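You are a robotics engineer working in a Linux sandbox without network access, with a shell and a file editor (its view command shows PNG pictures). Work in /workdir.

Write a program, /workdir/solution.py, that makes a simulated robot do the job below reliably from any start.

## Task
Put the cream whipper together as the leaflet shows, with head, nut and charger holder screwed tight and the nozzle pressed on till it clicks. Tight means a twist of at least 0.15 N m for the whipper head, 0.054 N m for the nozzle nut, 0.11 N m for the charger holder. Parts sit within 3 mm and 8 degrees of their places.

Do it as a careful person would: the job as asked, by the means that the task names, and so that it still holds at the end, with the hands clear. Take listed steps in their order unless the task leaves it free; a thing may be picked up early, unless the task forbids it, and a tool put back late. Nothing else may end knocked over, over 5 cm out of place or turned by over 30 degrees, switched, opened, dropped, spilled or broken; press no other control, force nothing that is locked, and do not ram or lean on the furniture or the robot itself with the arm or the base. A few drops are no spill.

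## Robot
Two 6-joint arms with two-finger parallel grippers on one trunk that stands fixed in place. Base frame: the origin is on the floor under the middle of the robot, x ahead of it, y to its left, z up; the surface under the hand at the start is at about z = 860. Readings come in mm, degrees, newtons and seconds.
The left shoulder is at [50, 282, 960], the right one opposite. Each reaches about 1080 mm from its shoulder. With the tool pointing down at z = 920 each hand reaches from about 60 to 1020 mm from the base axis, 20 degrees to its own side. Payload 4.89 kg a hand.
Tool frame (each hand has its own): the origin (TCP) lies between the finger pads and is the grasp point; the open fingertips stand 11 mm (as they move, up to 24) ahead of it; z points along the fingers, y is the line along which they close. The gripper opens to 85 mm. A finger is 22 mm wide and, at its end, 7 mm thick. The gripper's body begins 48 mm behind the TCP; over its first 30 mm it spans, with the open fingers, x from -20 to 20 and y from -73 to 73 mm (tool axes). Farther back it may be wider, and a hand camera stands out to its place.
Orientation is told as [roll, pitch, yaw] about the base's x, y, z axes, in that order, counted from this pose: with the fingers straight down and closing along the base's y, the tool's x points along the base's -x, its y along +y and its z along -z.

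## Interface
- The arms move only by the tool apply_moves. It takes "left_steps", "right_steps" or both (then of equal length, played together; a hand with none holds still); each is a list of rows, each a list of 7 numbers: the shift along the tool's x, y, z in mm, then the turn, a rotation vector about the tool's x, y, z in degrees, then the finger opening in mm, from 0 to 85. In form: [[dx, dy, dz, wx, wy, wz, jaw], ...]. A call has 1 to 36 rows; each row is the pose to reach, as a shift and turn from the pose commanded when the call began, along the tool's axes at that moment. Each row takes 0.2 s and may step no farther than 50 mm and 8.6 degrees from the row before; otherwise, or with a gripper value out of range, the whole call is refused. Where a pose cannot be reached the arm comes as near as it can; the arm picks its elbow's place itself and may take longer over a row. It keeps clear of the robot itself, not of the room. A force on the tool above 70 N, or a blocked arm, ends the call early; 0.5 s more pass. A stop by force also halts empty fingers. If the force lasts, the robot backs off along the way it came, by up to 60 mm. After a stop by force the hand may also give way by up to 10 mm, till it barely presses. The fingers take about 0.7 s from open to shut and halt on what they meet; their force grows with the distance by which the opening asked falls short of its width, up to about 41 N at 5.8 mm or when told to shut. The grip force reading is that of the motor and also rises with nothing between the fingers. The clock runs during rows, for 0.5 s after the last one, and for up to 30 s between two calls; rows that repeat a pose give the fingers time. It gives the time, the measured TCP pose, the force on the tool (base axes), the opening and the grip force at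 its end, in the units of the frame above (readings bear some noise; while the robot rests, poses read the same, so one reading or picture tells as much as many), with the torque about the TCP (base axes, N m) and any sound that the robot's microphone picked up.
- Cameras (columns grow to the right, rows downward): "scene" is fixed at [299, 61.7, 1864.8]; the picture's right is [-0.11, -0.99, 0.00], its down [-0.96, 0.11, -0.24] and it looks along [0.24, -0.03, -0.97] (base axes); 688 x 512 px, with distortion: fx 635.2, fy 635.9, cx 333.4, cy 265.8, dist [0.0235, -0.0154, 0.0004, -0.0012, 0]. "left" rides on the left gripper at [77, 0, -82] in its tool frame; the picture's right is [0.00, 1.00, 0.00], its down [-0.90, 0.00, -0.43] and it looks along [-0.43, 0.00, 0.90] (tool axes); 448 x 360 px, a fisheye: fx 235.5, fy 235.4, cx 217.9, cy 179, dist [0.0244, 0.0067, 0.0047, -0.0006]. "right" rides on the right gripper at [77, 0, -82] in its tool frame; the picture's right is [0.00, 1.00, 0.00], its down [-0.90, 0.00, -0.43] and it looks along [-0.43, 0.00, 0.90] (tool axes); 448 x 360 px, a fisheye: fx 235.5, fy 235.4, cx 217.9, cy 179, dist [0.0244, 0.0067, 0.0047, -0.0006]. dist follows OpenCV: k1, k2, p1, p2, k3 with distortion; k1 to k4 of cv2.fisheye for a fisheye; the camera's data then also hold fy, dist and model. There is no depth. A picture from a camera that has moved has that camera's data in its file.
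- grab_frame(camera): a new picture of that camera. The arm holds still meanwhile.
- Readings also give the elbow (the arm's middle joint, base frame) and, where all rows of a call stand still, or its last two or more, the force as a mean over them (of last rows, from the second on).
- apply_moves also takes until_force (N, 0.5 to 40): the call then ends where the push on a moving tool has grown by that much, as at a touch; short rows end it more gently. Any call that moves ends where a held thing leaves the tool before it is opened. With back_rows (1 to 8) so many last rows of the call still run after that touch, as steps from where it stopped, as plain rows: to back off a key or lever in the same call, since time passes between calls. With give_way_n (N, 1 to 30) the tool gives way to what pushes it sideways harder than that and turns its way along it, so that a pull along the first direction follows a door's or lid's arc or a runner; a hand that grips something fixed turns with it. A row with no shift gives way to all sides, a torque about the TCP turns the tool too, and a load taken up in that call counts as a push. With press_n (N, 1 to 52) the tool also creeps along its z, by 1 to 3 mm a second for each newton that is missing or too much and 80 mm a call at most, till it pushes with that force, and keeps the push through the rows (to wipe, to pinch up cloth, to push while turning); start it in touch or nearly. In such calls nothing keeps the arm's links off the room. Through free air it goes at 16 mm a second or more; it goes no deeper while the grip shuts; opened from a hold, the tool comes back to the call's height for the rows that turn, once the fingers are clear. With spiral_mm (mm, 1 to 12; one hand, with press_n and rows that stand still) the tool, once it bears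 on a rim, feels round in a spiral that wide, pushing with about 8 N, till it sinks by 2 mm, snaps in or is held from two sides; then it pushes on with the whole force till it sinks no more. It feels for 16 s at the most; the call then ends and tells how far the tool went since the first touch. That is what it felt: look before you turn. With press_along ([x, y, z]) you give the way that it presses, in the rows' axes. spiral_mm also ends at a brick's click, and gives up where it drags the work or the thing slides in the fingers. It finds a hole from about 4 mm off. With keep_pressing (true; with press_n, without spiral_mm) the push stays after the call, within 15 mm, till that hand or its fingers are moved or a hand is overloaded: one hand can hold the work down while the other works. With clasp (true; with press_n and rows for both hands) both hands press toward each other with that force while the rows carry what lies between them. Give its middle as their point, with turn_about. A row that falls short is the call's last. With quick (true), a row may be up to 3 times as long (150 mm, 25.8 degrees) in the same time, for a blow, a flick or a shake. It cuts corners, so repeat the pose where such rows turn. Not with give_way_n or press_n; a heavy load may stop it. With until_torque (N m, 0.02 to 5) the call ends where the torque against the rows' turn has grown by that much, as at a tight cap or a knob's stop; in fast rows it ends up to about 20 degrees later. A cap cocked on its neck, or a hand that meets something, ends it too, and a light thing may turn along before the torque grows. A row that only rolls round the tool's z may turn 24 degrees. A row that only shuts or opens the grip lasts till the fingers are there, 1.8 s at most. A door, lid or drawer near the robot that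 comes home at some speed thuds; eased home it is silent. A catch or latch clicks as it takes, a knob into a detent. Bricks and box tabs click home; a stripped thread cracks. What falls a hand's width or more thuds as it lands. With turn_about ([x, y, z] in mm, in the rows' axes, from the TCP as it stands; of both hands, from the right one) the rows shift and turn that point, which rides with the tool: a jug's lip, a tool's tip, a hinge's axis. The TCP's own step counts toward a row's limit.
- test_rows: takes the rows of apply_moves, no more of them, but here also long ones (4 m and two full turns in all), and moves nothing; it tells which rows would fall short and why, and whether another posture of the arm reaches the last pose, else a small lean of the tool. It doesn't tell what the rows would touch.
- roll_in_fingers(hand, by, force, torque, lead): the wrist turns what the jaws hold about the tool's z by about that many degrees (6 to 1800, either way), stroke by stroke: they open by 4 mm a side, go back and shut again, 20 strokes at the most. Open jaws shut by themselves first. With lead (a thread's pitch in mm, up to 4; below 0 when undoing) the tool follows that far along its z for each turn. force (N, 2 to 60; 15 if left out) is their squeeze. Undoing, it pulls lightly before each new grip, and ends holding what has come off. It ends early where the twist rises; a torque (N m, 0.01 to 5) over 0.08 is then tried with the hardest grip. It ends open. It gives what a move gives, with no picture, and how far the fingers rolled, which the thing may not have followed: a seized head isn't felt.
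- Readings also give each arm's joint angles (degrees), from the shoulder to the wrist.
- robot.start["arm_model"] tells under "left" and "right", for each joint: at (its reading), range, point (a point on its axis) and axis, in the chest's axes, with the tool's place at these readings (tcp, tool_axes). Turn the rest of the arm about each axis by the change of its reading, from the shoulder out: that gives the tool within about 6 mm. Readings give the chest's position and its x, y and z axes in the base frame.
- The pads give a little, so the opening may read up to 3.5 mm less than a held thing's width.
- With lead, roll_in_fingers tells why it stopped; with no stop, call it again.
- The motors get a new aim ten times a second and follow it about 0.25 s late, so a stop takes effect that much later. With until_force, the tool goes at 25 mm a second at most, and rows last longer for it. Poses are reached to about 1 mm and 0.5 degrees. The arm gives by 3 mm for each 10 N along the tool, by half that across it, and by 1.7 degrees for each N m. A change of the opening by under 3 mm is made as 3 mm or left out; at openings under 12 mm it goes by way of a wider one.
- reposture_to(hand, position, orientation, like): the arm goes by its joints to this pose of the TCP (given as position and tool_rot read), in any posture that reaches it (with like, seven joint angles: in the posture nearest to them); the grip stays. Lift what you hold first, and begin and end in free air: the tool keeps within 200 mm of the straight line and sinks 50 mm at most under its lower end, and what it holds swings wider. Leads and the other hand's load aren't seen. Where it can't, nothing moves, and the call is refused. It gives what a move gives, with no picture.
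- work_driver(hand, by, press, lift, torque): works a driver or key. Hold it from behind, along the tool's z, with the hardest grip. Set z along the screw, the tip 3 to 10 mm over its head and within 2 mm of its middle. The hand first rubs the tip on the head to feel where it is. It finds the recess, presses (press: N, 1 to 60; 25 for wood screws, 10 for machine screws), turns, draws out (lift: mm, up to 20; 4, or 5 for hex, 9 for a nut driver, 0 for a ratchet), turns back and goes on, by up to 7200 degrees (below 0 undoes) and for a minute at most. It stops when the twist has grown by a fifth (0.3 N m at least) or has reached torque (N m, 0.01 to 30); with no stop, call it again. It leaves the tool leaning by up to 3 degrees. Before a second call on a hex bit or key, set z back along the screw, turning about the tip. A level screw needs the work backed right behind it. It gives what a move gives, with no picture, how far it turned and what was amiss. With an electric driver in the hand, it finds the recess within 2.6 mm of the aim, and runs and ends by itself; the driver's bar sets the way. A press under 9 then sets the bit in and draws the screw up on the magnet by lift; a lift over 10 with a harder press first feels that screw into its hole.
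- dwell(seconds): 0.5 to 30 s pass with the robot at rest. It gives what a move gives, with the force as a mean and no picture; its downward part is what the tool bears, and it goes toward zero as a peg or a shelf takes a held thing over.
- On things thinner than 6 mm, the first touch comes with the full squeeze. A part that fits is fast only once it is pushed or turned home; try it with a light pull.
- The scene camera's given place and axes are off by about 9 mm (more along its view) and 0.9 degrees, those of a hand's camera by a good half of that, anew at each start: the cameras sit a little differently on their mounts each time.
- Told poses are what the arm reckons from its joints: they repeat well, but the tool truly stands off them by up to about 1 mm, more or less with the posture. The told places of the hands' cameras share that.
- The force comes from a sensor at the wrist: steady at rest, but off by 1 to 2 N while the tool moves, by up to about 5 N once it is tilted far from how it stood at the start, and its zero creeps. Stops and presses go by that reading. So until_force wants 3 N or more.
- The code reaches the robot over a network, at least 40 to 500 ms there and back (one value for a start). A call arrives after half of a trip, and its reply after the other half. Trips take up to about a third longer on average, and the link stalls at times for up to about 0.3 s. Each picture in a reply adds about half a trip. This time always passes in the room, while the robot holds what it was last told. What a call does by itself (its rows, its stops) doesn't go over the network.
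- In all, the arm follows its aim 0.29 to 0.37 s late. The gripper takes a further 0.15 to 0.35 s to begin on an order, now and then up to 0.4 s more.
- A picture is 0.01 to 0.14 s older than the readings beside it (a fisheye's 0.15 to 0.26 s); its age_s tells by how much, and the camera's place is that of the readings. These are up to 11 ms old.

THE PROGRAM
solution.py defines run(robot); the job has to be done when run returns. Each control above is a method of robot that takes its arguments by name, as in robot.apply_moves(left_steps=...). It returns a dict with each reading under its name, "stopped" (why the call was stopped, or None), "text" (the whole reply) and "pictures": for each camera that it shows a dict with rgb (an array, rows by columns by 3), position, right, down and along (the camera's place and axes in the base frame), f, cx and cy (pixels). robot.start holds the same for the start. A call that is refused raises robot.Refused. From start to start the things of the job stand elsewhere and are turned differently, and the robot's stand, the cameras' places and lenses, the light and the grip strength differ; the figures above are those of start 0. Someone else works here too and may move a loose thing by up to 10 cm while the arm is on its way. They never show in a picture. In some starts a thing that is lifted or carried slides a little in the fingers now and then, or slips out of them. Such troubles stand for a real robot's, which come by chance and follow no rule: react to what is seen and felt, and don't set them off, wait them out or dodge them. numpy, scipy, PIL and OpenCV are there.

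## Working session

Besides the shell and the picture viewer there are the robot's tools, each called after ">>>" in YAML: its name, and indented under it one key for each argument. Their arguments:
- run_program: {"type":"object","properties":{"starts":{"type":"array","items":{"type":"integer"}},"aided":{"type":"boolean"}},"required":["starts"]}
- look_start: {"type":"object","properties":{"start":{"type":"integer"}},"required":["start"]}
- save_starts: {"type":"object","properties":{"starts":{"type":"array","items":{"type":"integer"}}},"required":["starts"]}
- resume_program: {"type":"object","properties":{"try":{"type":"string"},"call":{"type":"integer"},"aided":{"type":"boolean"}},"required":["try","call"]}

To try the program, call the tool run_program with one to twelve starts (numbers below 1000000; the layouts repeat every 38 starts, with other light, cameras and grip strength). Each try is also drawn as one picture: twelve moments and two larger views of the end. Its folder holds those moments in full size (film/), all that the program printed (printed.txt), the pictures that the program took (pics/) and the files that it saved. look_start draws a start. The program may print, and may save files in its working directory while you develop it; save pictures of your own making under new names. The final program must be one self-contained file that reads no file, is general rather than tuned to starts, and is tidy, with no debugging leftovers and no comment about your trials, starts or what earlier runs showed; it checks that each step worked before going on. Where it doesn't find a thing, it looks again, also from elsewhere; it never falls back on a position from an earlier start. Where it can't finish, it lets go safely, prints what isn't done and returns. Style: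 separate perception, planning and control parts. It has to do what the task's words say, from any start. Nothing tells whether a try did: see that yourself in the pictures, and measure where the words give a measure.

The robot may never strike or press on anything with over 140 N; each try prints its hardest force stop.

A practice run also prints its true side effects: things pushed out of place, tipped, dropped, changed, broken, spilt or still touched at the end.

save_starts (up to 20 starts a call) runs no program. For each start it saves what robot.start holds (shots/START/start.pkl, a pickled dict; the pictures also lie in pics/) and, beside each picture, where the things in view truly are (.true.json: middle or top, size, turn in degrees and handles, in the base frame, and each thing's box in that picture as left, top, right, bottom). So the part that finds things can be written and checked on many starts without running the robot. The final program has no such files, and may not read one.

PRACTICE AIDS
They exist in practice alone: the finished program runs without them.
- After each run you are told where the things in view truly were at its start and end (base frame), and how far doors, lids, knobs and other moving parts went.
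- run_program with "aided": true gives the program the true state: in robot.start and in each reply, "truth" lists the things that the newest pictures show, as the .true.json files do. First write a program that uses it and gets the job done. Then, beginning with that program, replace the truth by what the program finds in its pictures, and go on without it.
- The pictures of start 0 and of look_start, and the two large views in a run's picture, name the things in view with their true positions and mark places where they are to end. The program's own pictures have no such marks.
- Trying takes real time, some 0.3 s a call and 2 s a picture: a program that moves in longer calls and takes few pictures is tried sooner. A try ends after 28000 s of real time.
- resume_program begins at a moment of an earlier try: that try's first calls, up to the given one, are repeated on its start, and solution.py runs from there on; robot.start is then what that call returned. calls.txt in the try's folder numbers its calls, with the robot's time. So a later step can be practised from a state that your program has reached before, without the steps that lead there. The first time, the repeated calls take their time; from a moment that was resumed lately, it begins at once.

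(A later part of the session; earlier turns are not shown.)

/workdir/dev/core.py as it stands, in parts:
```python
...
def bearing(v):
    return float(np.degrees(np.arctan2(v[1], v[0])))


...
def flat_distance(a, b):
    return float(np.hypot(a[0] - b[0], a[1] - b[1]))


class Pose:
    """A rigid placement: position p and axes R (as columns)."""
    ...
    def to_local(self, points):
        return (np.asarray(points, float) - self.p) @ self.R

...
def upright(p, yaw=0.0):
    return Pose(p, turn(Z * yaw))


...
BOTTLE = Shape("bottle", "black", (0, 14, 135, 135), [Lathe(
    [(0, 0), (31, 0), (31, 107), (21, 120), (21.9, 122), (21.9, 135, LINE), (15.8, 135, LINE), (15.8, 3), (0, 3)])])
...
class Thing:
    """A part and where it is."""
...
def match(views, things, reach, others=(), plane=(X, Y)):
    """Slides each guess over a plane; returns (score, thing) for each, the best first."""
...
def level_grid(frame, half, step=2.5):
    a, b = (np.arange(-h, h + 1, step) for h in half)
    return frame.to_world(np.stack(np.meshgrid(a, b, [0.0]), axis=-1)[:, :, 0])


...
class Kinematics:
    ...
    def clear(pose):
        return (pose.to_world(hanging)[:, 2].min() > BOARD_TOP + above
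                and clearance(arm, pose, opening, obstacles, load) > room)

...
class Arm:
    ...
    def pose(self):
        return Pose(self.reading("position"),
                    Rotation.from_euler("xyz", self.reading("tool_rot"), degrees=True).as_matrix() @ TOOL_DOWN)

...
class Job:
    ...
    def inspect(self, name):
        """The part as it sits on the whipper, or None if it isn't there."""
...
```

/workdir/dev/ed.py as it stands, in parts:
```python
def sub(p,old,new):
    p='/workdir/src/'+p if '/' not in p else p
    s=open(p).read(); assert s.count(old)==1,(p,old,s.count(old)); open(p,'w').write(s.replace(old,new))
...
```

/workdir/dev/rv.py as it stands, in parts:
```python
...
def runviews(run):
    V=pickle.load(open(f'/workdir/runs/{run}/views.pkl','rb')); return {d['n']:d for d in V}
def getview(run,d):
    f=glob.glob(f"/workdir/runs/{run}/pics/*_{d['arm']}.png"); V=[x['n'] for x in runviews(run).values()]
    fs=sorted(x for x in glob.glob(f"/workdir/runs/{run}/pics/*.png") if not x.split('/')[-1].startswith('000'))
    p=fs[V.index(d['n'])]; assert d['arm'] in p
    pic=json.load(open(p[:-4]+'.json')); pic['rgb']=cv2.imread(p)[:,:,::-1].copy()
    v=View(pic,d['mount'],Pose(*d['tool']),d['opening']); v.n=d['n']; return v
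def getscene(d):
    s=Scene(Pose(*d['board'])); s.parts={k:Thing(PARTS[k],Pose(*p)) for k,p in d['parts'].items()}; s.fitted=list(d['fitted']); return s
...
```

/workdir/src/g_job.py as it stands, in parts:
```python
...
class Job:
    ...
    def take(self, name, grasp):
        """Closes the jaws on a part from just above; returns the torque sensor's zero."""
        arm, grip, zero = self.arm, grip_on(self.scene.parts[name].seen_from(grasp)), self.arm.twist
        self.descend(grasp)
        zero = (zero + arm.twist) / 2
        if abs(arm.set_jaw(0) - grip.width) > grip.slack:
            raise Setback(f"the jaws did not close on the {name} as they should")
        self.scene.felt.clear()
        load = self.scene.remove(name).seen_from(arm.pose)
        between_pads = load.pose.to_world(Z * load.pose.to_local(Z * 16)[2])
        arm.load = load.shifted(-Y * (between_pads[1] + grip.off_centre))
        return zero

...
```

```bash
cd /workdir && cat src/b_view.py src/d_kin.py; cat dev/rv.py dev/log.py dev/build.py dev/ed.py; ls runs/037_start114; cat runs/037_start114/log.txt | head -40
```

```text
# ======================================================================================
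# Perception
# ======================================================================================

def fingertip(opening):
    """How far the fingertips stand ahead of the TCP at this opening."""
    return 24.0 - 57.15 + np.sqrt(57.15 ** 2 - (opening / 2 - 6.0) ** 2)


def finger_boxes(opening):
    """Lowest and highest corners, in the tool's frame, of boxes round the pads and their links."""
    half, tip = opening / 2, fingertip(opening)
    pad = [(-11.5, half - 0.5, tip - 42), (11.5, half + 8, tip + 0.5)]
    link = [(-20, min(half, 12), -60), (20, half + 30, tip - 37)]
    return np.sort(np.array([pad, link, np.multiply(pad, [1, -1, 1]), np.multiply(link, [1, -1, 1])]), axis=1)


class View:
    """One picture with its camera model; mount corrects the told place of the camera."""

    def __init__(self, picture, mount, tool, opening):
        self.rgb, self.tool, self.fingers = picture["rgb"], tool, finger_boxes(opening)
        u, _, v = np.linalg.svd(np.column_stack([picture["right"], picture["down"], picture["along"]]))
        self.told = Pose(picture["position"], u @ v)
        self.focal = np.array([picture["f"], picture["fy"]])
        self.centre = np.array([picture["cx"], picture["cy"]])
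        self.dist = np.array(picture["dist"], float)
        self.size = np.array(self.rgb.shape[1::-1])
        self.set_mount(mount)
        red, green, blue = cv2.split(cv2.GaussianBlur(self.rgb.astype(np.float32), (0, 0), 0.6))
        self.tones = cv2.merge([(red + green + blue) / 3, 1.3 * (red - blue), 1.3 * (red - 2 * green + blue) / 2])
        self.edge_field, self.colours = edge_field(self.tones), colour_maps(self.rgb)

    def set_mount(self, mount):
        self.camera = self.told @ Pose(mount[:3], turn(mount[3:]))

    def project(self, points):
        q, k = self.camera.to_local(points), self.dist
        off = np.hypot(q[..., 0], q[..., 1]) + 1e-9
        angle = np.arctan2(off, q[..., 2])
        bent = angle * np.polyval([k[3], k[2], k[1], k[0], 1], np.minimum(angle, 1.4) ** 2)
        return q[..., :2] * (bent / off)[..., None] * self.focal + self.centre

    def pixel_size(self, point):
        return float(np.linalg.norm(point - self.camera.p) / self.focal[0])

    def in_picture(self, pixels):
        return np.all((pixels > 4) & (pixels < self.size - 5), axis=-1)

    def behind_hand(self, points):
        """Which points the camera's own gripper hides."""
        eye = self.tool.to_local(self.camera.p)
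        way = self.tool.to_local(points) - eye + 1e-9
        ends = (self.fingers - eye)[:, :, None] / way
        enter, leave = ends.min(axis=1).max(axis=2), ends.max(axis=1).min(axis=2)
        return ((enter < leave) & (enter < 1) & (leave > 0)).any(axis=0)

    def sees(self, points, others=()):
        seen = self.in_picture(self.project(points)) & ~self.behind_hand(points)
        for other in others:
            seen &= ~other.hides(points, self.camera.p)
        return seen

    def free_pixels(self, others):
        """1 where neither the gripper nor one of the other things covers the picture."""
        free = np.ones(self.rgb.shape[:2], np.float32)
        corners = [self.tool.to_world(np.stack(np.meshgrid(*box.T), axis=-1).reshape(-1, 3)) for box in self.fingers]
        for points in corners + [other.skin for other in others]:
            cv2.fillConvexPoly(free, cv2.convexHull(np.round(self.project(points)).astype(np.int32)), 0)
        return cv2.erode(free, np.ones((5, 5), np.uint8))

    def outline(self, thing, others=(), gap=2.5):
        """Visible edge points of a thing: base frame, pixels, and normals in the picture."""
        pose = thing.pose
        points, tangents = thing.shape.edges(pose.to_local(self.camera.p), gap * self.pixel_size(thing.middle))
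        points, tangents = pose.to_world(points), tangents @ pose.R.T
        seen = self.sees(points, others)
        points, pixels = points[seen], self.project(points[seen])
        way = unit(self.project(points + 0.1 * tangents[seen]) - pixels)
        return points, pixels, way[:, ::-1] * [-1, 1]

    def nearest_edges(self, pixels, normals, span):
        """Distance along each normal to the best edge within the span, and its strength (0 to 1)."""
        offsets = np.arange(-span - 0.75, span + 0.76, 0.25)
        line = pixels[:, None] + normals[:, None] * offsets[None, :, None]
        sideways = (normals[:, ::-1] * [-1, 1])[:, None]
        tones = sum(cv2.remap(self.tones, (line + k * sideways).astype(np.float32), None, cv2.INTER_CUBIC,
                              borderMode=cv2.BORDER_REPLICATE) for k in (-1, 0, 1)) / 3
        slope = np.linalg.norm(tones[:, 4:] - tones[:, :-4], axis=2)
        left, middle, right, offsets = slope[:, :-2], slope[:, 1:-1], slope[:, 2:], offsets[3:-3]
        merit = np.minimum(middle, 25) * np.exp(-0.7 * (offsets / span) ** 2) * (middle >= left) * (middle > right)
        best = np.arange(len(pixels)), merit.argmax(axis=1)
        fine = (left[best] - right[best]) / np.minimum(left[best] - 2 * middle[best] + right[best], -1e-6) / 8
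        strength = np.clip((middle[best] - 2.5) / 12, 0, 1) * (merit[best] > 0)
        return (offsets[best[1]] + np.clip(fine, -0.2, 0.2)), strength


def slide(direction, doubt):
    """A freedom of a fit: a shift along a direction, with the doubt about its first guess."""
    return np.concatenate([direction, np.zeros(3)]), doubt


def swing(axis, doubt):
    return np.concatenate([np.zeros(3), axis]), doubt


MOUNT_DOUBT = np.array([5.0, 5.0, 7.0, 0.5, 0.5, 0.5])


def refine(views, things, freedoms, others=(), spans=(4, 3, 2, 1.5, 1.5), mount=None):
    """Draws the things' outlines onto the edges in the views; given a mount, fits that as well.

    Returns the things, the share of each outline that lies on edges, and the mount.
    """
    twists = np.array([twist for twist, _ in freedoms])
    count, doubts = len(twists), np.tile([doubt for _, doubt in freedoms], len(things)).astype(float)
    values, shared = np.zeros(len(doubts)), []
    if mount is not None:
        shared = list(len(values) + np.arange(6))
        doubts, values = np.concatenate([doubts, MOUNT_DOUBT]), np.concatenate([values, mount])
    stiffness = np.diag(1.0 / doubts ** 2)

    def placed(i, x):
        move = x[i * count:(i + 1) * count] @ twists
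        return Thing(things[i].shape, things[i].pose.turned(move[3:], things[i].middle).shifted(move[:3]))

    def aim(view, x):
        if shared:
            view.set_mount(x[shared])

    for span in spans:
        normal_matrix, gradient, tally = stiffness.copy(), -stiffness @ values, np.zeros((2, len(things)))
        for i, view in itertools.product(range(len(things)), views):
            aim(view, values)
            thing, free = placed(i, values), list(range(i * count, (i + 1) * count)) + shared
            points, pixels, normals = view.outline(thing, [o for o in others if o.shape is not thing.shape])
            if len(points) < 6:
                continue
            offsets, strength = view.nearest_edges(pixels, normals, span)
            tally[:, i] += np.sum(strength * np.exp(-0.5 * (offsets / 0.7) ** 2)), len(points)
            weights, local, columns = strength / (1 + (offsets / (0.3 * span)) ** 2), thing.pose.to_local(points), []
            for nudge in 0.01 * np.eye(len(values))[free]:
                aim(view, values + nudge)
                moved = view.project(placed(i, values + nudge).pose.to_world(local))
                columns.append(((moved - pixels) * normals).sum(axis=1) / 0.01)
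            jacobian = np.column_stack(columns)
            normal_matrix[np.ix_(free, free)] += jacobian.T @ (jacobian * weights[:, None])
            gradient[free] += jacobian.T @ (weights * offsets)
        values = values + np.linalg.solve(normal_matrix, gradient)
    for view in views:
        aim(view, values)
    return [placed(i, values) for i in range(len(things))], tally[0] / (tally[1] + 1), values[shared]


# ======================================================================================
# Planning
# ======================================================================================

class Kinematics:
    """An arm's chain of joints, to tell what it can reach and how its wrist has to wind."""

    JOINTS = [0, 1, 3, 4, 5, 6]
    MARGIN = np.array([5, 5, 14, 5, 5, 6])

    def __init__(self, model, chest):
        self.rest = np.array(model["at"], float)[self.JOINTS]
        self.limits = np.array(model["range"], float)[self.JOINTS]
        self.points = chest.to_world(np.array(model["point"], float)[self.JOINTS])
        self.axes = unit(np.array(model["axis"], float)[self.JOINTS]) @ chest.R.T
        self.tool = chest @ Pose(model["tcp"], Rotation.from_matrix(np.transpose(model["tool_axes"])).as_matrix())

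    def forward(self, angles):
        """The tool's pose, and a point on each joint's axis with that axis."""
        R, p, points, axes = np.eye(3), np.zeros(3), [], []
        for point, axis, angle in zip(self.points, self.axes, angles - self.rest):
            points.append(p + R @ point)
            axes.append(R @ axis)
            R = R @ turn(axis * angle)
            p = points[-1] - R @ point
        return Pose(p, R) @ self.tool, np.array(points), np.array(axes)

    def solve(self, goal):
        """Joint angles for a tool pose in the working posture, or None."""
        angles = self.rest.copy()
        angles[0] += self.axes[0, 2] * wrap(bearing(goal.p - self.points[0]) - bearing(self.tool.p - self.points[0]))
        tool, _, axes = self.forward(angles)
        angles[5] += np.sign(axes[5] @ tool.axis) * turn_vector(tool.R.T @ goal.R)[2]
        for _ in range(25):
            tool, points, axes = self.forward(angles)
            error = np.concatenate([(goal.p - tool.p) / 300, cv2.Rodrigues(goal.R @ tool.R.T)[0].ravel()])
            if np.linalg.norm(error) < 1e-4:
                angles[5] = wrap(angles[5])
                inside = (angles > self.limits[:, 0] + self.MARGIN) & (angles < self.limits[:, 1] - self.MARGIN)
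                return angles if inside.all() and 20 < angles[4] < 160 else None
            jacobian = np.vstack([np.cross(axes, tool.p - points).T / 300, axes.T])
            step = np.linalg.solve(jacobian.T @ jacobian + 1e-4 * np.eye(6), jacobian.T @ error)
            angles = angles + np.degrees(step * min(1.0, 0.5 / np.abs(step).max()))
        return None

    def slack(self, goal):
        """How far the joints stay from their limits and from a stretched wrist in a reachable pose."""
        angles = self.solve(goal)
        return min((angles - self.limits[:, 0]).min(), (self.limits[:, 1] - angles).min(), 80 - abs(angles[4] - 90))

    def path(self, start, angles, goal, stride, twist):
        """Tool poses on the straight line to the goal, turned the way the joints can follow."""
        target = self.solve(goal)
        if target is None:
            return None
        slack = turn_vector(self.forward(angles)[0].R.T @ start.R)
        shares = np.linspace(0, 1, 13)
        turns = Rotation.from_matrix([self.forward(angles + s * (target - angles))[0].R for s in shares])
        fastest = np.degrees((turns[:-1].inv() * turns[1:]).magnitude()).max() * 12 + np.linalg.norm(slack)
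        count = int(max(1, np.ceil(np.linalg.norm(goal.p - start.p) / stride), np.ceil(fastest / twist)))
        return [Pose(start.p + s * (goal.p - start.p),
                     self.forward(angles + s * (target - angles))[0].R @ turn((1 - s) * slack))
                for s in np.arange(1, count) / count] + [goal]

exec(open('/workdir/dev/off.py').read())
def runviews(run):
    V=pickle.load(open(f'/workdir/runs/{run}/views.pkl','rb')); return {d['n']:d for d in V}
def getview(run,d):
    f=glob.glob(f"/workdir/runs/{run}/pics/*_{d['arm']}.png"); V=[x['n'] for x in runviews(run).values()]
    fs=sorted(x for x in glob.glob(f"/workdir/runs/{run}/pics/*.png") if not x.split('/')[-1].startswith('000'))
    p=fs[V.index(d['n'])]; assert d['arm'] in p
    pic=json.load(open(p[:-4]+'.json')); pic['rgb']=cv2.imread(p)[:,:,::-1].copy()
    v=View(pic,d['mount'],Pose(*d['tool']),d['opening']); v.n=d['n']; return v
def getscene(d):
    s=Scene(Pose(*d['board'])); s.parts={k:Thing(PARTS[k],Pose(*p)) for k,p in d['parts'].items()}; s.fitted=list(d['fitted']); return s
def getload(d): return d['load'] and Thing(PARTS[d['load'][0]],Pose(*d['load'][1:]))
class FakeRobot:
    def __init__(s,n): s.start=pickle.load(open(f'/workdir/shots/{n%38}/start.pkl','rb'))
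def getarms(n=0):
    l=Link(FakeRobot(n)); return [Arm(l,'left'),Arm(l,'right')]
def ps(p): return p and f"{np.round(p.p,1)} yaw{bearing(-p.R[:,0]):.0f} ax{np.round(p.axis,2)}"
def truescene(n,rng=None):
    T=starttruth(n); rng=rng or np.random.default_rng(n); s=Scene(find_board(startviews(n)))
    for k,N in NAMES.items():
        if N not in T: continue
        t=T[N]; p=np.array([*t['centre'][:2],872. if t['centre'][2]-PARTS[k].height/2>866 or k in('nut','nozzle','holder') else 860])
        if k in('nut','nozzle','holder'): s.parts[k]=lying(PARTS[k],p,rng.uniform(0,360))
        elif k=='head': s.parts[k]=Thing(HEAD,upright(p-8*heading(t['yaw']+90),t['yaw']))
        else: s.parts[k]=Thing(PARTS[k],upright(p+Z*18*(k=='gasket')))
    return s

import time as _time, traceback as _tb
_LOG=open('log.txt','w'); _S={'link':None,'T':{},'n':0,'views':[],'cell':None}
def _l(*a):
    c=_S['link'].readings['clock'] if _S['link'] else 0
    print(f"[{_S['n']} {c:.0f}]",*a,file=_LOG,flush=True)
def _th(t):
    if t is None: return 'None'
    s=f"{t.shape.name} {np.round(t.pose.p,1)} "+(f"yaw{t.pose.yaw:.0f} tilt{np.degrees(np.arccos(min(1,t.pose.axis[2]))):.1f}" if t.standing else f"az{bearing(t.pose.axis):.0f}")
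    g=_S['T'].get(NAMES.get(t.shape.name))
    if g:
        c=t.middle+(t.pose.R[:,1]*8 if t.shape is HEAD else 0)
        s+=f" | true d{np.round(c[:2]-g['centre'][:2],1)} z{g['foot_top_z']} tilt{g['tilt']}"
    return s
_call=Link.call
def _c(self,control,**kw):
    _S['link']=self; _S['n']+=1
    r=_call(self,control,**kw)
    for t in r.get('truth') or []:
        if t['name'] in NAMES.values():
            o=_S['T'].get(t['name'])
            if o and np.linalg.norm(np.subtract(o['centre'],t['centre']))>2.5 and not any(a.load is not None and NAMES[a.load.shape.name]==t['name'] for a in _S['cell'].arms): _l('   TRUTH',t['name'],o['centre'],'->',t['centre'],'tilt',t['tilt'])
            _S['T'][t['name']]=t
    extra=[x[:140] for x in r['text'].split('\n') if x.startswith('heard')]
    if control=='apply_moves':
        h='left' if 'left_steps' in kw else 'right'; o={k:v for k,v in kw.items() if not k.endswith('steps')}
        if o or r['stopped'] or extra or len(kw[h+'_steps'])==1: _l('  mv',h[0],len(kw[h+'_steps']),*[f'{k[:9]}={v}' for k,v in o.items()],r[h+'_position'],r[h+'_tool_rot'][2],'F',r[h+'_ft_force'],'Tz',r[h+'_ft_torque'][2],'w',r[h+'_grip_width'],(r['stopped'] or '')[:45],*extra)
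    return r
Link.call=_c
_view=Arm.view
def _v(self):
    v=_view(self); v.n=_S['n']
    _S['views'].append(dict(n=v.n,arm=self.name,tool=(v.tool.p,v.tool.R),opening=self.opening,mount=self.mount,load=self.load and (self.load.shape.name,self.load.pose.p,self.load.pose.R),truth=dict(_S['T']),
        parts={k:(t.pose.p,t.pose.R) for k,t in _S['cell'].scene.parts.items()} if _S['cell'].scene else {},fitted=list(_S['cell'].scene.fitted) if _S['cell'].scene else [],board=_S['cell'].scene and (_S['cell'].scene.board.p,_S['cell'].scene.board.R)))
    return v
Arm.view=_v
_depth=[0]
def _wrap(name,fmt):
    f=globals()[name]
    def g(*a,**k):
        _depth[0]+=1; t0=_time.process_time()
        try: r=f(*a,**k)
        finally: _depth[0]-=1
        if _depth[0]==0: _l(name,fmt(r,*a),f'({_time.process_time()-t0:.1f}s)')
        return r
    globals()[name]=g
_st=lambda r,vs,*a:f"{[v.n for v in vs] if len(vs)<4 else len(vs)} {r[0]:.2f} {_th(r[1])}"
for _n in('search','recognise','track','find_whipper','gauge'): _wrap(_n,_st)
_wrap('calibrate',lambda r,*a:f"{r[0]} {r[2]:.2f} {_th(r[1])}"); _wrap('adjust_mount',lambda r,*a:r); _wrap('find_board',lambda r,*a:r and (r.p,r.yaw))
_ps=lambda p:p and f"{np.round(p.p,1)} yaw{bearing(-p.R[:,0]):.0f} ax{np.round(p.axis,2)}"
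_wrap('plan_handling',lambda r,*a:f"{a[2]} {r.arm.name} merit {r.merit:.1f} {_ps(r.grasp)} -> {_ps(r.release)}")
for _n in('plan_insertion','plan_ascent'): _wrap(_n,lambda r,*a:_ps(r))
for _n in('plan_steadying','plan_regrip'): _wrap(_n,lambda r,*a:r and f'{r.arm.name} {r.merit:.1f} {_ps(r.grasp)}')
def _meth(cls,name):
    f=getattr(cls,name)
    def g(self,*a,**k):
        if name!='land': _l('>',name,*[x for x in a if isinstance(x,str)])
        try:
            r=f(self,*a,**k)
            if isinstance(r,float): _l('  =',name,round(r,1))
            return r
        except Setback as e: _l('!! in',name,e); raise
    setattr(cls,name,g)
for _n in('fit','bring_in','handle','set_down','insert','secure','tighten','finish','mend','square_up','touch_top','free_hands','land'): _meth(Job,_n)
for _n in('survey','steady'): _meth(Cell,_n)
_ci=Cell.__init__
def _cinit(self,robot): _S['cell']=self; _ci(self,robot)
Cell.__init__=_cinit
_run=run
def run(robot):
    try: _run(robot)
    except Exception: _l(_tb.format_exc()); print(_tb.format_exc()[-600:])
    finally:
        pickle.dump(_S['views'],open('views.pkl','wb')); sc=_S['cell'].scene
        print('END',_S['n'],_S['link'].readings['clock'],sc and sc.fitted[-1]); _l('END',sc and sc.fitted)
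import sys,glob
src=''.join(open(f).read() for f in sorted(glob.glob('/workdir/src/*.py')))
open('/workdir/dev/core.py','w').write(src)
for f in sys.argv[1:]: src+='\n'+open('/workdir/dev/'+f).read()
open('/workdir/solution.py','w').write(src.rstrip('\n')+'\n')
def sub(p,old,new):
    p='/workdir/src/'+p if '/' not in p else p
    s=open(p).read(); assert s.count(old)==1,(p,old,s.count(old)); open(p,'w').write(s.replace(old,new))
def between(p,a,b,new):
    p='/workdir/src/'+p if '/' not in p else p
    s=open(p).read(); i=s.index(a); j=s.index(b,i) if b else len(s); open(p,'w').write(s[:i]+new+s[j:])
calls.txt
film
film.png
log.txt
pics
printed.txt
solution.py
views.pkl
[2 0] find_board (array([594.42,  -7.93, 872.  ]), -10.5) (0.4s)
[16 18] search [5, 7, 9] 0.43 bottle [726.9 392.5 872. ] yaw0 tilt0.0 | true d[ 78.9 434.5] z[872.0, 1007.0] tilt0 (0.2s)
[16 18] search [12, 14, 16] 0.28 bottle [581.7  51.8 872. ] yaw0 tilt0.0 | true d[-66.3  93.8] z[872.0, 1007.0] tilt0 (0.2s)
[16 18] Traceback (most recent call last):
  File "solution.py", line 2164, in run
    try: _run(robot)
         ~~~~^^^^^^^
  File "solution.py", line 2058, in run
    cell.set_up()
    ~~~~~~~~~~~^^
  File "solution.py", line 1633, in set_up
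    if bottle is not None and all(self.learn_mount(arm, bottle, views[arm]) for arm in self.arms[::-1]):
                              ~~~^^^^^^^^^^^^^^^^^^^^^^^^^^^^^^^^^^^^^^^^^^^^^^^^^^^^^^^^^^^^^^^^^^^^^^
  File "solution.py", line 1633, in <genexpr>
    if bottle is not None and all(self.learn_mount(arm, bottle, views[arm]) for arm in self.arms[::-1]):
                                  ~~~~~~~~~~~~~~~~^^^^^^^^^^^^^^^^^^^^^^^^^
  File "solution.py", line 1647, in learn_mount
    middle = -arm.side * arm.kinematics.solve(tool_pose(above))[5]
                         ~~~~~~~~~~~~~~~~~~~~~~~~~~~~~~~~~~~~~~^^^
TypeError: 'NoneType' object is not subscriptable

[16 18] END ['bottle']
```

```bash
cd /workdir && cat dev/off.py dev/dbg.py; python3 - <<'E'
exec(open('/workdir/dev/ed.py').read())
sub('g_job.py',"        self.scene.felt.clear()\n","")
E
python3 dev/build.py dbg.py log.py
cat > /tmp/a.py <<'E'
exec(open('/workdir/dev/rv.py').read())
run='037_start114'; V=runviews(run); print(list(V))
vs=[getview(run,V[n]) for n in (5,7,9,12,14,16)]
cv2.imwrite('/tmp/m.png',np.vstack([np.hstack([v.rgb for v in vs[:3]]),np.hstack([v.rgb for v in vs[3:]])])[:,:,::-1])
E
python3 /tmp/a.py
```

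```text
import sys,json,glob,pickle,time; sys.path.insert(0,'/workdir/dev')
exec(open('/workdir/dev/core.py').read()); exec(open('/workdir/dev/dbg.py').read())
CAM=Pose([77,0,-82],np.column_stack([[0,1,0],unit([-.903,0,-.43]),unit([-.43,0,.903])]))
def load(path,mount=np.zeros(6),opening=85):
    d=json.load(open(path.replace('.png','')+'.json')); d['rgb']=cv2.imread(path.replace('.png','')+'.png')[:,:,::-1].copy()
    v=View(d,mount,None,opening); v.tool=v.told@CAM.inverse()
    return v
def dataset(n):
    f=glob.glob(f'/workdir/runs/*_start{n}/data.pkl'); return pickle.load(open(sorted(f)[-1],'rb'))
def asview(d,mount=np.zeros(6)):
    return View(d['pic'],mount,Pose(*d['tool']) if d['tool'] else None,d['opening'])
def startviews(n):
    s=pickle.load(open(f'/workdir/shots/{n}/start.pkl','rb'))
    return [View(s['pictures'][h],np.zeros(6),tool_pose(s[h+'_position']),85) for h in('left','right')]
def starttruth(n):
    T={}
    for f in glob.glob(f'/workdir/shots/{n}/pics/*.true.json'):
        d=json.load(open(f)); d=d if isinstance(d,list) else d.get('things') or list(d.values())[0]
        for t in d: T[t['name']]=t
    return T
SETS=[38,39,40,41,43,44,45,46,47]
SHAPES={s.name:s for s in (BOTTLE,TUBE,GASKET,HEAD,NUT,NOZZLE,CHARGER,HOLDER)}
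import pickle
np.set_printoptions(precision=2,suppress=True,linewidth=200)
NAMES={'bottle':'whipper bottle','tube':'measuring tube','gasket':'head gasket','head':'whipper head','nut':'nozzle nut','nozzle':'piping nozzle','charger':'gas charger','holder':'charger holder'}
def show(a,tag=''):
    l=a.link.readings; h=a.name
    print(f"{tag:10s} t{l['clock']}",l[h+'_position'],l[h+'_tool_rot'],'F',l[h+'_ft_force'],'T',l[h+'_ft_torque'],'w',l[h+'_grip_width'],l[h+'_grasp_force'],'|',(l['stopped'] or '')[:38],*[x[:150] for x in l['text'].split('\n') if not x.startswith(('left','right','chest','clock','stopped'))])
def tr(link,name):
    for t in link.readings.get('truth') or []:
        if t['name']==NAMES[name]: return t
def ptruth(link,*names):
    for n in names:
        t=tr(link,n); print('   truth',n,t and (t['centre'],t['yaw'],t['tilt'],t['foot_top_z']))
def overlay(view,things,others=(),S=400,half=None,c=None):
    uv=[view.outline(t,[o for o in list(things)+list(others) if o is not t])[1] for t in things]; uv=np.vstack(uv+[np.zeros((0,2))])
    if len(uv)==0: uv=np.array([[0,0],view.size])
    c=(uv.min(0)+uv.max(0))/2 if c is None else np.array(c); half=half or (uv.max(0)-uv.min(0)).max()/2*1.3+6
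    sc=S/2/half; M=np.array([[sc,0,S/2-c[0]*sc],[0,sc,S/2-c[1]*sc]])
    im=cv2.warpAffine(np.ascontiguousarray(view.rgb[:,:,::-1]),M,(S,S),flags=cv2.INTER_CUBIC)
    for q in uv: cv2.circle(im,tuple(int(v*16) for v in (q-c)*sc+S/2),16,(0,255,0),-1,cv2.LINE_AA,4)
    return im
def mont(ims,cols,out):
    ims=list(ims)+[ims[0]*0]*(-len(ims)%cols); cv2.imwrite(out,np.vstack([np.hstack(ims[i:i+cols]) for i in range(0,len(ims),cols)]))
[1, 2, 5, 7, 9, 12, 14, 16]
```

View /tmp/m.png

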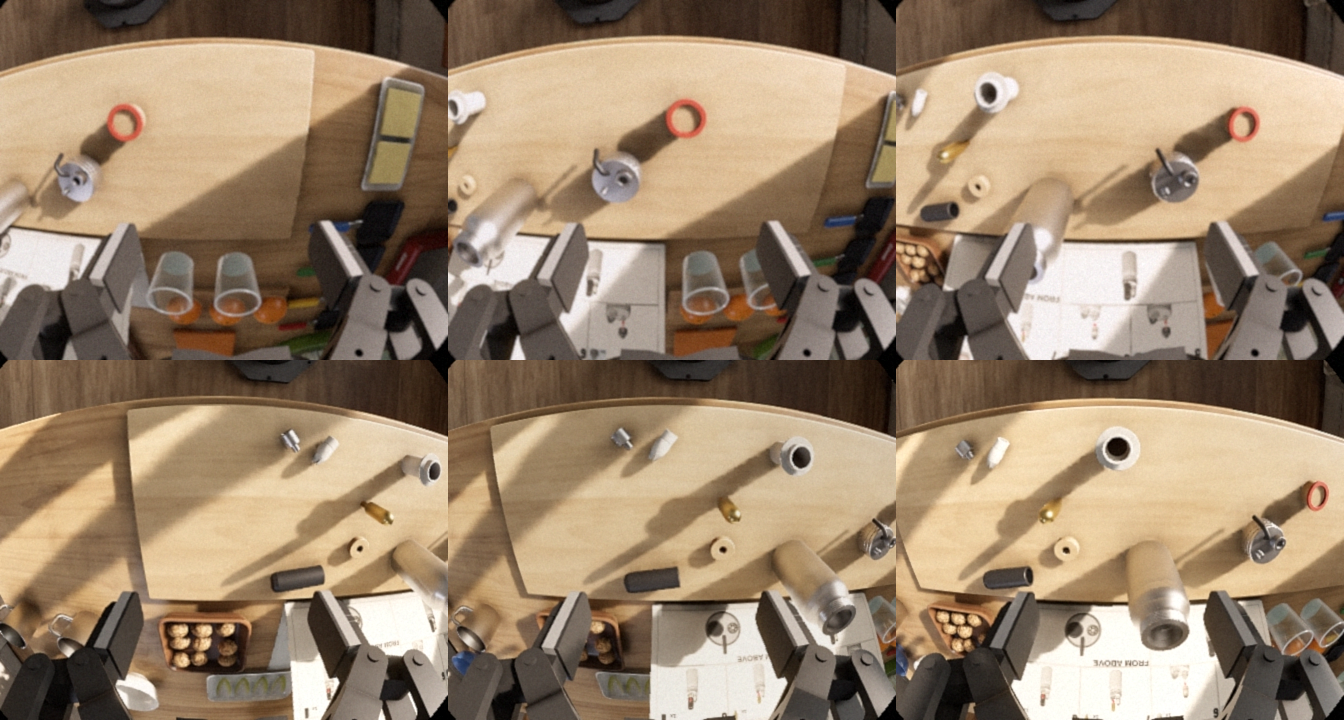

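```bash
cd /workdir && ls -d runs/*/pics | head -40; cat dev/sv.py; df -h . | tail -1
```

```text
runs/002_start1/pics
runs/028_start38/pics
runs/028_start39/pics
runs/028_start40/pics
runs/028_start41/pics
runs/029_start39/pics
runs/029_start41/pics
runs/029_start42/pics
runs/029_start43/pics
runs/030_start39/pics
runs/030_start41/pics
runs/030_start42/pics
runs/030_start43/pics
runs/031_start39/pics
runs/031_start41/pics
runs/031_start43/pics
runs/031_start44/pics
runs/032_start38/pics
runs/032_start39/pics
runs/032_start40/pics
runs/032_start41/pics
runs/032_start42/pics
runs/032_start43/pics
runs/032_start45/pics
runs/032_start46/pics
runs/032_start47/pics
runs/032_start48/pics
runs/033_start39/pics
runs/033_start41/pics
runs/033_start43/pics
runs/033_start46/pics
runs/033_start47/pics
runs/033_start49/pics
runs/033_start50/pics
runs/033_start52/pics
runs/034_start41/pics
runs/034_start49/pics
runs/034_start50/pics
runs/034_start51/pics
runs/034_start53/pics
# replays every survey of the given runs and prints wrong finds
exec(open('/workdir/dev/rv.py').read())
import re
for run in sys.argv[1:]:
    run=run.rstrip('/').split('/')[-1]; V=runviews(run); log=open(f'/workdir/runs/{run}/log.txt').read()
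    for n,k in sorted({(int(a),int(b)) for a,b in re.findall(r'\[(\d+) \d+\] find_whipper (\d+) ',log)})[:4]:
        ds=[d for d in V.values() if d['n']<=n][-k:]; nxt=next((d for d in V.values() if d['n']>n),ds[-1])
        mounts={}
        for d in V.values():
            if np.any(d['mount']): mounts[d['arm']]=d['mount']
        if len(mounts)<2:
            ms=[np.array(x.split(),float) for x in re.findall(r'adjust_mount \[(.*?)\]',log)]; mounts=dict(left=ms[0],right=ms[1])
        vs=[getview(run,dict(d,mount=mounts[d['arm']])) for d in ds]; s=getscene(ds[-1] if k<10 else nxt); T=ds[-1]['truth']
        c=Cell.__new__(Cell); c.scene=s; t0=time.time(); c.update(vs); out=[]
        for name in PARTS:
            if name in s.fitted or NAMES[name] not in T: continue
            g=T[NAMES[name]]; t=s.parts.get(name)
            if t is None:
                if 850<g['centre'][2]<950: out.append(f'{name} MISSED')
                continue
            d=flat_distance(t.middle+(t.pose.R[:,1]*8 if name=='head' else 0),g['centre'])
            if d>3 or (name!='gasket' and t.standing!=(g['tilt']<20)): out.append(f"{name} d{d:.0f} {'st' if t.standing else 'ly'}/{g['tilt']}")
        print(run,n,k,f'{time.time()-t0:.0f}s',out,flush=True)
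/dev/vda        252G  3.4G   78G   5% /
```

```bash
cd /workdir && for d in runs/0[23]*/pics; do n=$(ls $d | wc -l); [ $n -gt 10 ] && echo -n "$(dirname $d | cut -d/ -f2):$n "; done; echo
cat > dev/check.py <<'E'
# static check: undefined global names, unknown attributes, unused definitions, long lines
import ast,builtins,sys,re
src=open('/workdir/dev/core.py').read(); tree=ast.parse(src)
import numpy as np, cv2, itertools, contextlib, copy
from scipy.spatial.transform import Rotation
stored={n.id for n in ast.walk(tree) if isinstance(n,ast.Name) and isinstance(n.ctx,ast.Store)}
g={}; exec(src,g)
import symtable
def walk(t):
    for s in t.get_symbols():
        if s.is_global() and s.is_referenced() and s.get_name() not in g and not hasattr(builtins,s.get_name()): print('UNDEFINED',t.get_name(),s.get_name())
        if t.get_type()=='function' and s.is_local() and not s.is_referenced() and s.get_name() not in('_','self','.0') and not any(s.get_name() in [x.get_name() for x in c.get_symbols()] for c in allkids(t)): print('unused local',t.get_name(),s.get_name())
    for c in t.get_children(): walk(c)
def allkids(t): return [k for c in t.get_children() for k in [c]+allkids(c)]
walk(symtable.symtable(src,'core','exec'))
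attrs={n.attr for n in ast.walk(tree) if isinstance(n,ast.Attribute) and isinstance(n.ctx,ast.Store)}
for v in g.values():
    if isinstance(v,type): attrs|=set(dir(v))
for o in(np,np.ndarray,np.linalg,cv2,itertools,contextlib,copy,Rotation,list,dict,str,set,tuple): attrs|=set(dir(o))
attrs|={'start','Refused','x'}
loads=[n for n in ast.walk(tree) if isinstance(n,ast.Attribute) and isinstance(n.ctx,ast.Load)]
for n in loads:
    if n.attr not in attrs: print('UNKNOWN ATTR',n.lineno,n.attr)
used={n.attr for n in loads}|{n.id for n in ast.walk(tree) if isinstance(n,ast.Name) and isinstance(n.ctx,ast.Load)}
for n in ast.walk(tree):
    if isinstance(n,(ast.FunctionDef,ast.ClassDef)) and n.name not in used and not n.name.startswith('__') and n.name!='run': print('unused def',n.name)
    if isinstance(n,ast.Attribute) and isinstance(n.ctx,ast.Store) and n.attr not in used: print('unused attr',n.attr)
for k in g:
    if k not in used and k not in('run','__builtins__','__doc__'): print('unused global',k)
# arity
import inspect
fs={}
for v in g.values():
    if inspect.isfunction(v) and v.__globals__ is g: fs.setdefault(v.__name__,[]).append((v,0))
    if isinstance(v,type):
        for m in vars(v).values():
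            if inspect.isfunction(m) and m.__globals__ is g: fs.setdefault(v.__name__ if m.__name__=='__init__' else '.'+m.__name__,[]).append((m,1))
for n in ast.walk(tree):
    if isinstance(n,ast.Call) and not any(isinstance(a,ast.Starred) for a in n.args) and all(k.arg for k in n.keywords):
        name=n.func.id if isinstance(n.func,ast.Name) else '.'+n.func.attr if isinstance(n.func,ast.Attribute) else None
        if name in fs and not (isinstance(n.func,ast.Attribute) and ast.unparse(n.func.value) in('np.linalg','np','cv2')):
            ok=False
            for f,k in fs[name]:
                try: inspect.signature(f).bind(*[0]*(len(n.args)+k),**{x.arg:0 for x in n.keywords}); ok=True
                except TypeError: pass
            if not ok: print('ARITY',n.lineno,ast.unparse(n)[:90])
for i,l in enumerate(src.split('\n')):
    if len(l)>120: print('long',i+1,len(l),l.strip()[:60])
print('checked',len(src.split('\n')),'lines')
E
python3 dev/check.py
```

```text
028_start38:164 028_start39:166 028_start40:246 028_start41:190 029_start39:146 029_start41:56 029_start42:172 029_start43:58 030_start39:56 030_start41:56 030_start42:56 030_start43:56 031_start39:62 031_start41:62 031_start43:62 031_start44:62 032_start38:132 032_start39:132 032_start40:132 032_start41:132 032_start42:132 032_start43:112 032_start45:132 032_start46:132 032_start47:114 032_start48:132 033_start39:224 033_start41:402 033_start43:188 033_start46:184 033_start47:284 033_start49:42 033_start50:246 033_start52:208 034_start41:182 034_start49:234 034_start50:236 034_start51:318 034_start53:190 034_start54:208 034_start55:204 034_start56:230 034_start57:330 035_start51:112 035_start54:164 035_start76:278 035_start77:152 035_start78:348 035_start80:156 035_start82:252 035_start83:170 035_start86:162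 035_start88:172 036_start49:380 036_start51:332 036_start54:154 036_start76:232 036_start77:182 036_start80:188 036_start82:230 036_start83:354 036_start86:316 036_start88:222 037_start114:22 037_start115:42 037_start116:42 037_start117:44 037_start118:44 037_start119:44 037_start120:44 037_start121:42 037_start122:42 037_start123:44 037_start49:44 037_start88:44 
UNDEFINED top a
UNDEFINED top b
UNDEFINED top shape
unused local skin gap
UNDEFINED top self
unused local backdrop rise
UNDEFINED top self
UNDEFINED top thing
unused local others names
unused local halo count
unused local halo run
unused local moved points
unused local match others
unused local find_board gasket
unused local recognise spot
unused local recognise floors
unused local gauge thing
unused local gauge freedoms
unused local find_held_ring sideways
unused local find_held_ring pinch
unused local find_held_ring freedoms
unused local calibrate nearer
unused local misses true
unused local lying_grasp grip
unused local roomy_grasps thing
unused local roomy_grasps obstacles
unused local roomy_grasps grasp
unused local set_downs load
unused local set_downs spot
unused local relay_grasps hold
unused local lay_downs spot
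unused local lay_downs azimuth
unused local plan_fingering tips
unused local plan_fingering yaw
unused local feel start
unused local sweep across
unused local sweep board
unused local sweep height
unused local set_up across
unused local learn_mount middle
unused local survey across
unused local withdraw height
long 1401 121 plans.append(Plan(min(access(arm, pose, opening, obstacles) 
checked 2069 lines
```

```bash
cd /workdir && python3 - <<'E'
s=open('dev/check.py').read()
a=s.index('import symtable'); b=s.index('attrs={n.attr')
s=s[:a]+'''def names(n,ctx): return {x.id for x in ast.walk(n) if isinstance(x,ast.Name) and isinstance(x.ctx,ctx)}
tops=[n for n in tree.body if isinstance(n,ast.FunctionDef)]+[m for n in tree.body if isinstance(n,ast.ClassDef) for m in n.body if isinstance(m,ast.FunctionDef)]
for f in tops:
    local=names(f,ast.Store)|{x.arg for x in ast.walk(f) if isinstance(x,ast.arg)}|{x.name for x in ast.walk(f) if isinstance(x,(ast.FunctionDef,ast.ExceptHandler)) and x is not f and x.name}
    for k in names(f,ast.Load)-local:
        if k not in g and not hasattr(builtins,k): print('UNDEFINED',f.name,k)
    for k in local-names(f,ast.Load)-{'_','self'}: print('unused local',f.name,k)
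    for k in local&set(g): print('shadows',f.name,k)
'''+s[b:]
open('dev/check.py','w').write(s)
E
python3 dev/check.py; grep -n felt src/*.py
cat > /tmp/b.py <<'E'
exec(open('/workdir/dev/rv.py').read())
seen=set()
for path in sorted(glob.glob('/workdir/runs/03[2-9]_*/views.pkl'),reverse=True):
    run=path.split('/')[-2]; st=int(run.split('start')[1])
    if st in seen: continue
    V=runviews(run); ds=[d for d in V.values() if d['board'] is not None and not d['parts'] and abs(bearing(-d['tool'][1][:,0])-Pose(*d['board']).yaw)<2 and d['tool'][0][2]>1060][:6]
    if len(ds)<4 or 'whipper bottle' not in ds[-1]['truth']: continue
    try: vs={a:[getview(run,d) for d in ds if d['arm']==a] for a in('left','right')}
    except Exception as e: continue
    seen.add(st); s=getscene(ds[-1]); T=ds[-1]['truth']['whipper bottle']['centre']; out=''; t0=time.time()
    for a in vs:
        guesses=[Thing(BOTTLE,upright(p)) for p in level_grid(s.board,(100,380),40).reshape(-1,3)]
        r=match(vs[a],guesses,20)
        good=[x for x,t in r if flat_distance(t.pose.p,T)<25]; bad=[x for x,t in r if flat_distance(t.pose.p,T)>=25]
        out+=f" | {a} {good[0] if good else 0:.2f} false {bad[0]:.2f}"
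    print(run,np.round(s.board.to_local(T)[:2]),out,f'{time.time()-t0:.1f}s',flush=True)
E
python3 /tmp/b.py
```

```text
shadows backdrop run
shadows halo run
shadows plan_ascent spots
shadows free_spots spots
long 1401 121 plans.append(Plan(min(access(arm, pose, opening, obstacles) 
checked 2069 lines
037_start88 [-16. 101.]  | left 0.28 false 0.31 | right 0.59 false 0.19 2.1s
037_start49 [-30. -61.]  | left 0.53 false 0.18 | right 0.61 false 0.14 2.0s
037_start123 [-44.  58.]  | left 0.59 false 0.26 | right 0.60 false 0.15 2.0s
037_start122 [-14. -46.]  | left 0.55 false 0.18 | right 0.44 false 0.16 2.0s
037_start121 [-7. 61.]  | left 0.59 false 0.23 | right 0.55 false 0.14 2.0s
037_start120 [-62. -68.]  | left 0.48 false 0.27 | right 0.64 false 0.15 1.9s
037_start119 [27. 44.]  | left 0.47 false 0.18 | right 0.43 false 0.17 1.9s
037_start118 [76. 53.]  | left 0.56 false 0.22 | right 0.53 false 0.19 1.9s
037_start117 [31. 57.]  | left 0.35 false 0.19 | right 0.52 false 0.20 1.9s
037_start116 [-43.  41.]  | left 0.41 false 0.29 | right 0.59 false 0.20 1.9s
037_start115 [53. 61.]  | left 0.52 false 0.18 | right 0.54 false 0.14 1.9s
037_start114 [ 59. -24.]  | left 0.35 false 0.25 | right 0.09 false 0.26 1.9s
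036_start86 [ 45. -59.]  | left 0.35 false 0.24 | right 0.41 false 0.17 2.0s
036_start83 [-7. 76.]  | left 0.58 false 0.22 | right 0.53 false 0.13 2.1s
036_start82 [-58. -63.]  | left 0.48 false 0.26 | right 0.66 false 0.17 2.1s
036_start80 [71. 67.]  | left 0.46 false 0.21 | right 0.54 false 0.17 2.2s
036_start77 [56. 62.]  | left 0.52 false 0.17 | right 0.51 false 0.13 2.1s
036_start76 [ 67. -22.]  | left 0.44 false 0.21 | right 0.16 false 0.16 2.0s
036_start54 [  8. -51.]  | left 0.54 false 0.26 | right 0.59 false 0.16 2.0s
036_start51 [ 48. -57.]  | left 0.21 false 0.23 | right 0.43 false 0.21 2.1s
035_start78 [-51.  52.]  | left 0.59 false 0.24 | right 0.64 false 0.15 2.1s
034_start57 [-60.  18.]  | left 0.63 false 0.18 | right 0.61 false 0.20 2.0s
034_start56 [-52.  40.]  | left 0.54 false 0.25 | right 0.65 false 0.15 1.9s
034_start55 [-29.  54.]  | left 0.60 false 0.22 | right 0.45 false 0.20 1.9s
034_start53 [-56. -92.]  | left 0.47 false 0.21 | right 0.47 false 0.14 2.0s
034_start50 [-17.  94.]  | left 0.58 false 0.27 | right 0.60 false 0.24 2.0s
034_start41 [29. 57.]  | left 0.53 false 0.20 | right 0.64 false 0.14 2.1s
033_start52 [ 34. -17.]  | left 0.46 false 0.22 | right 0.58 false 0.19 2.1s
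033_start47 [-44.  50.]  | left 0.58 false 0.23 | right 0.59 false 0.17 2.0s
033_start46 [-13. -46.]  | left 0.48 false 0.21 | right 0.57 false 0.13 1.9s
033_start43 [26. 42.]  | left 0.35 false 0.24 | right 0.49 false 0.15 2.1s
033_start39 [59. 65.]  | left 0.57 false 0.17 | right 0.46 false 0.19 2.2s
```

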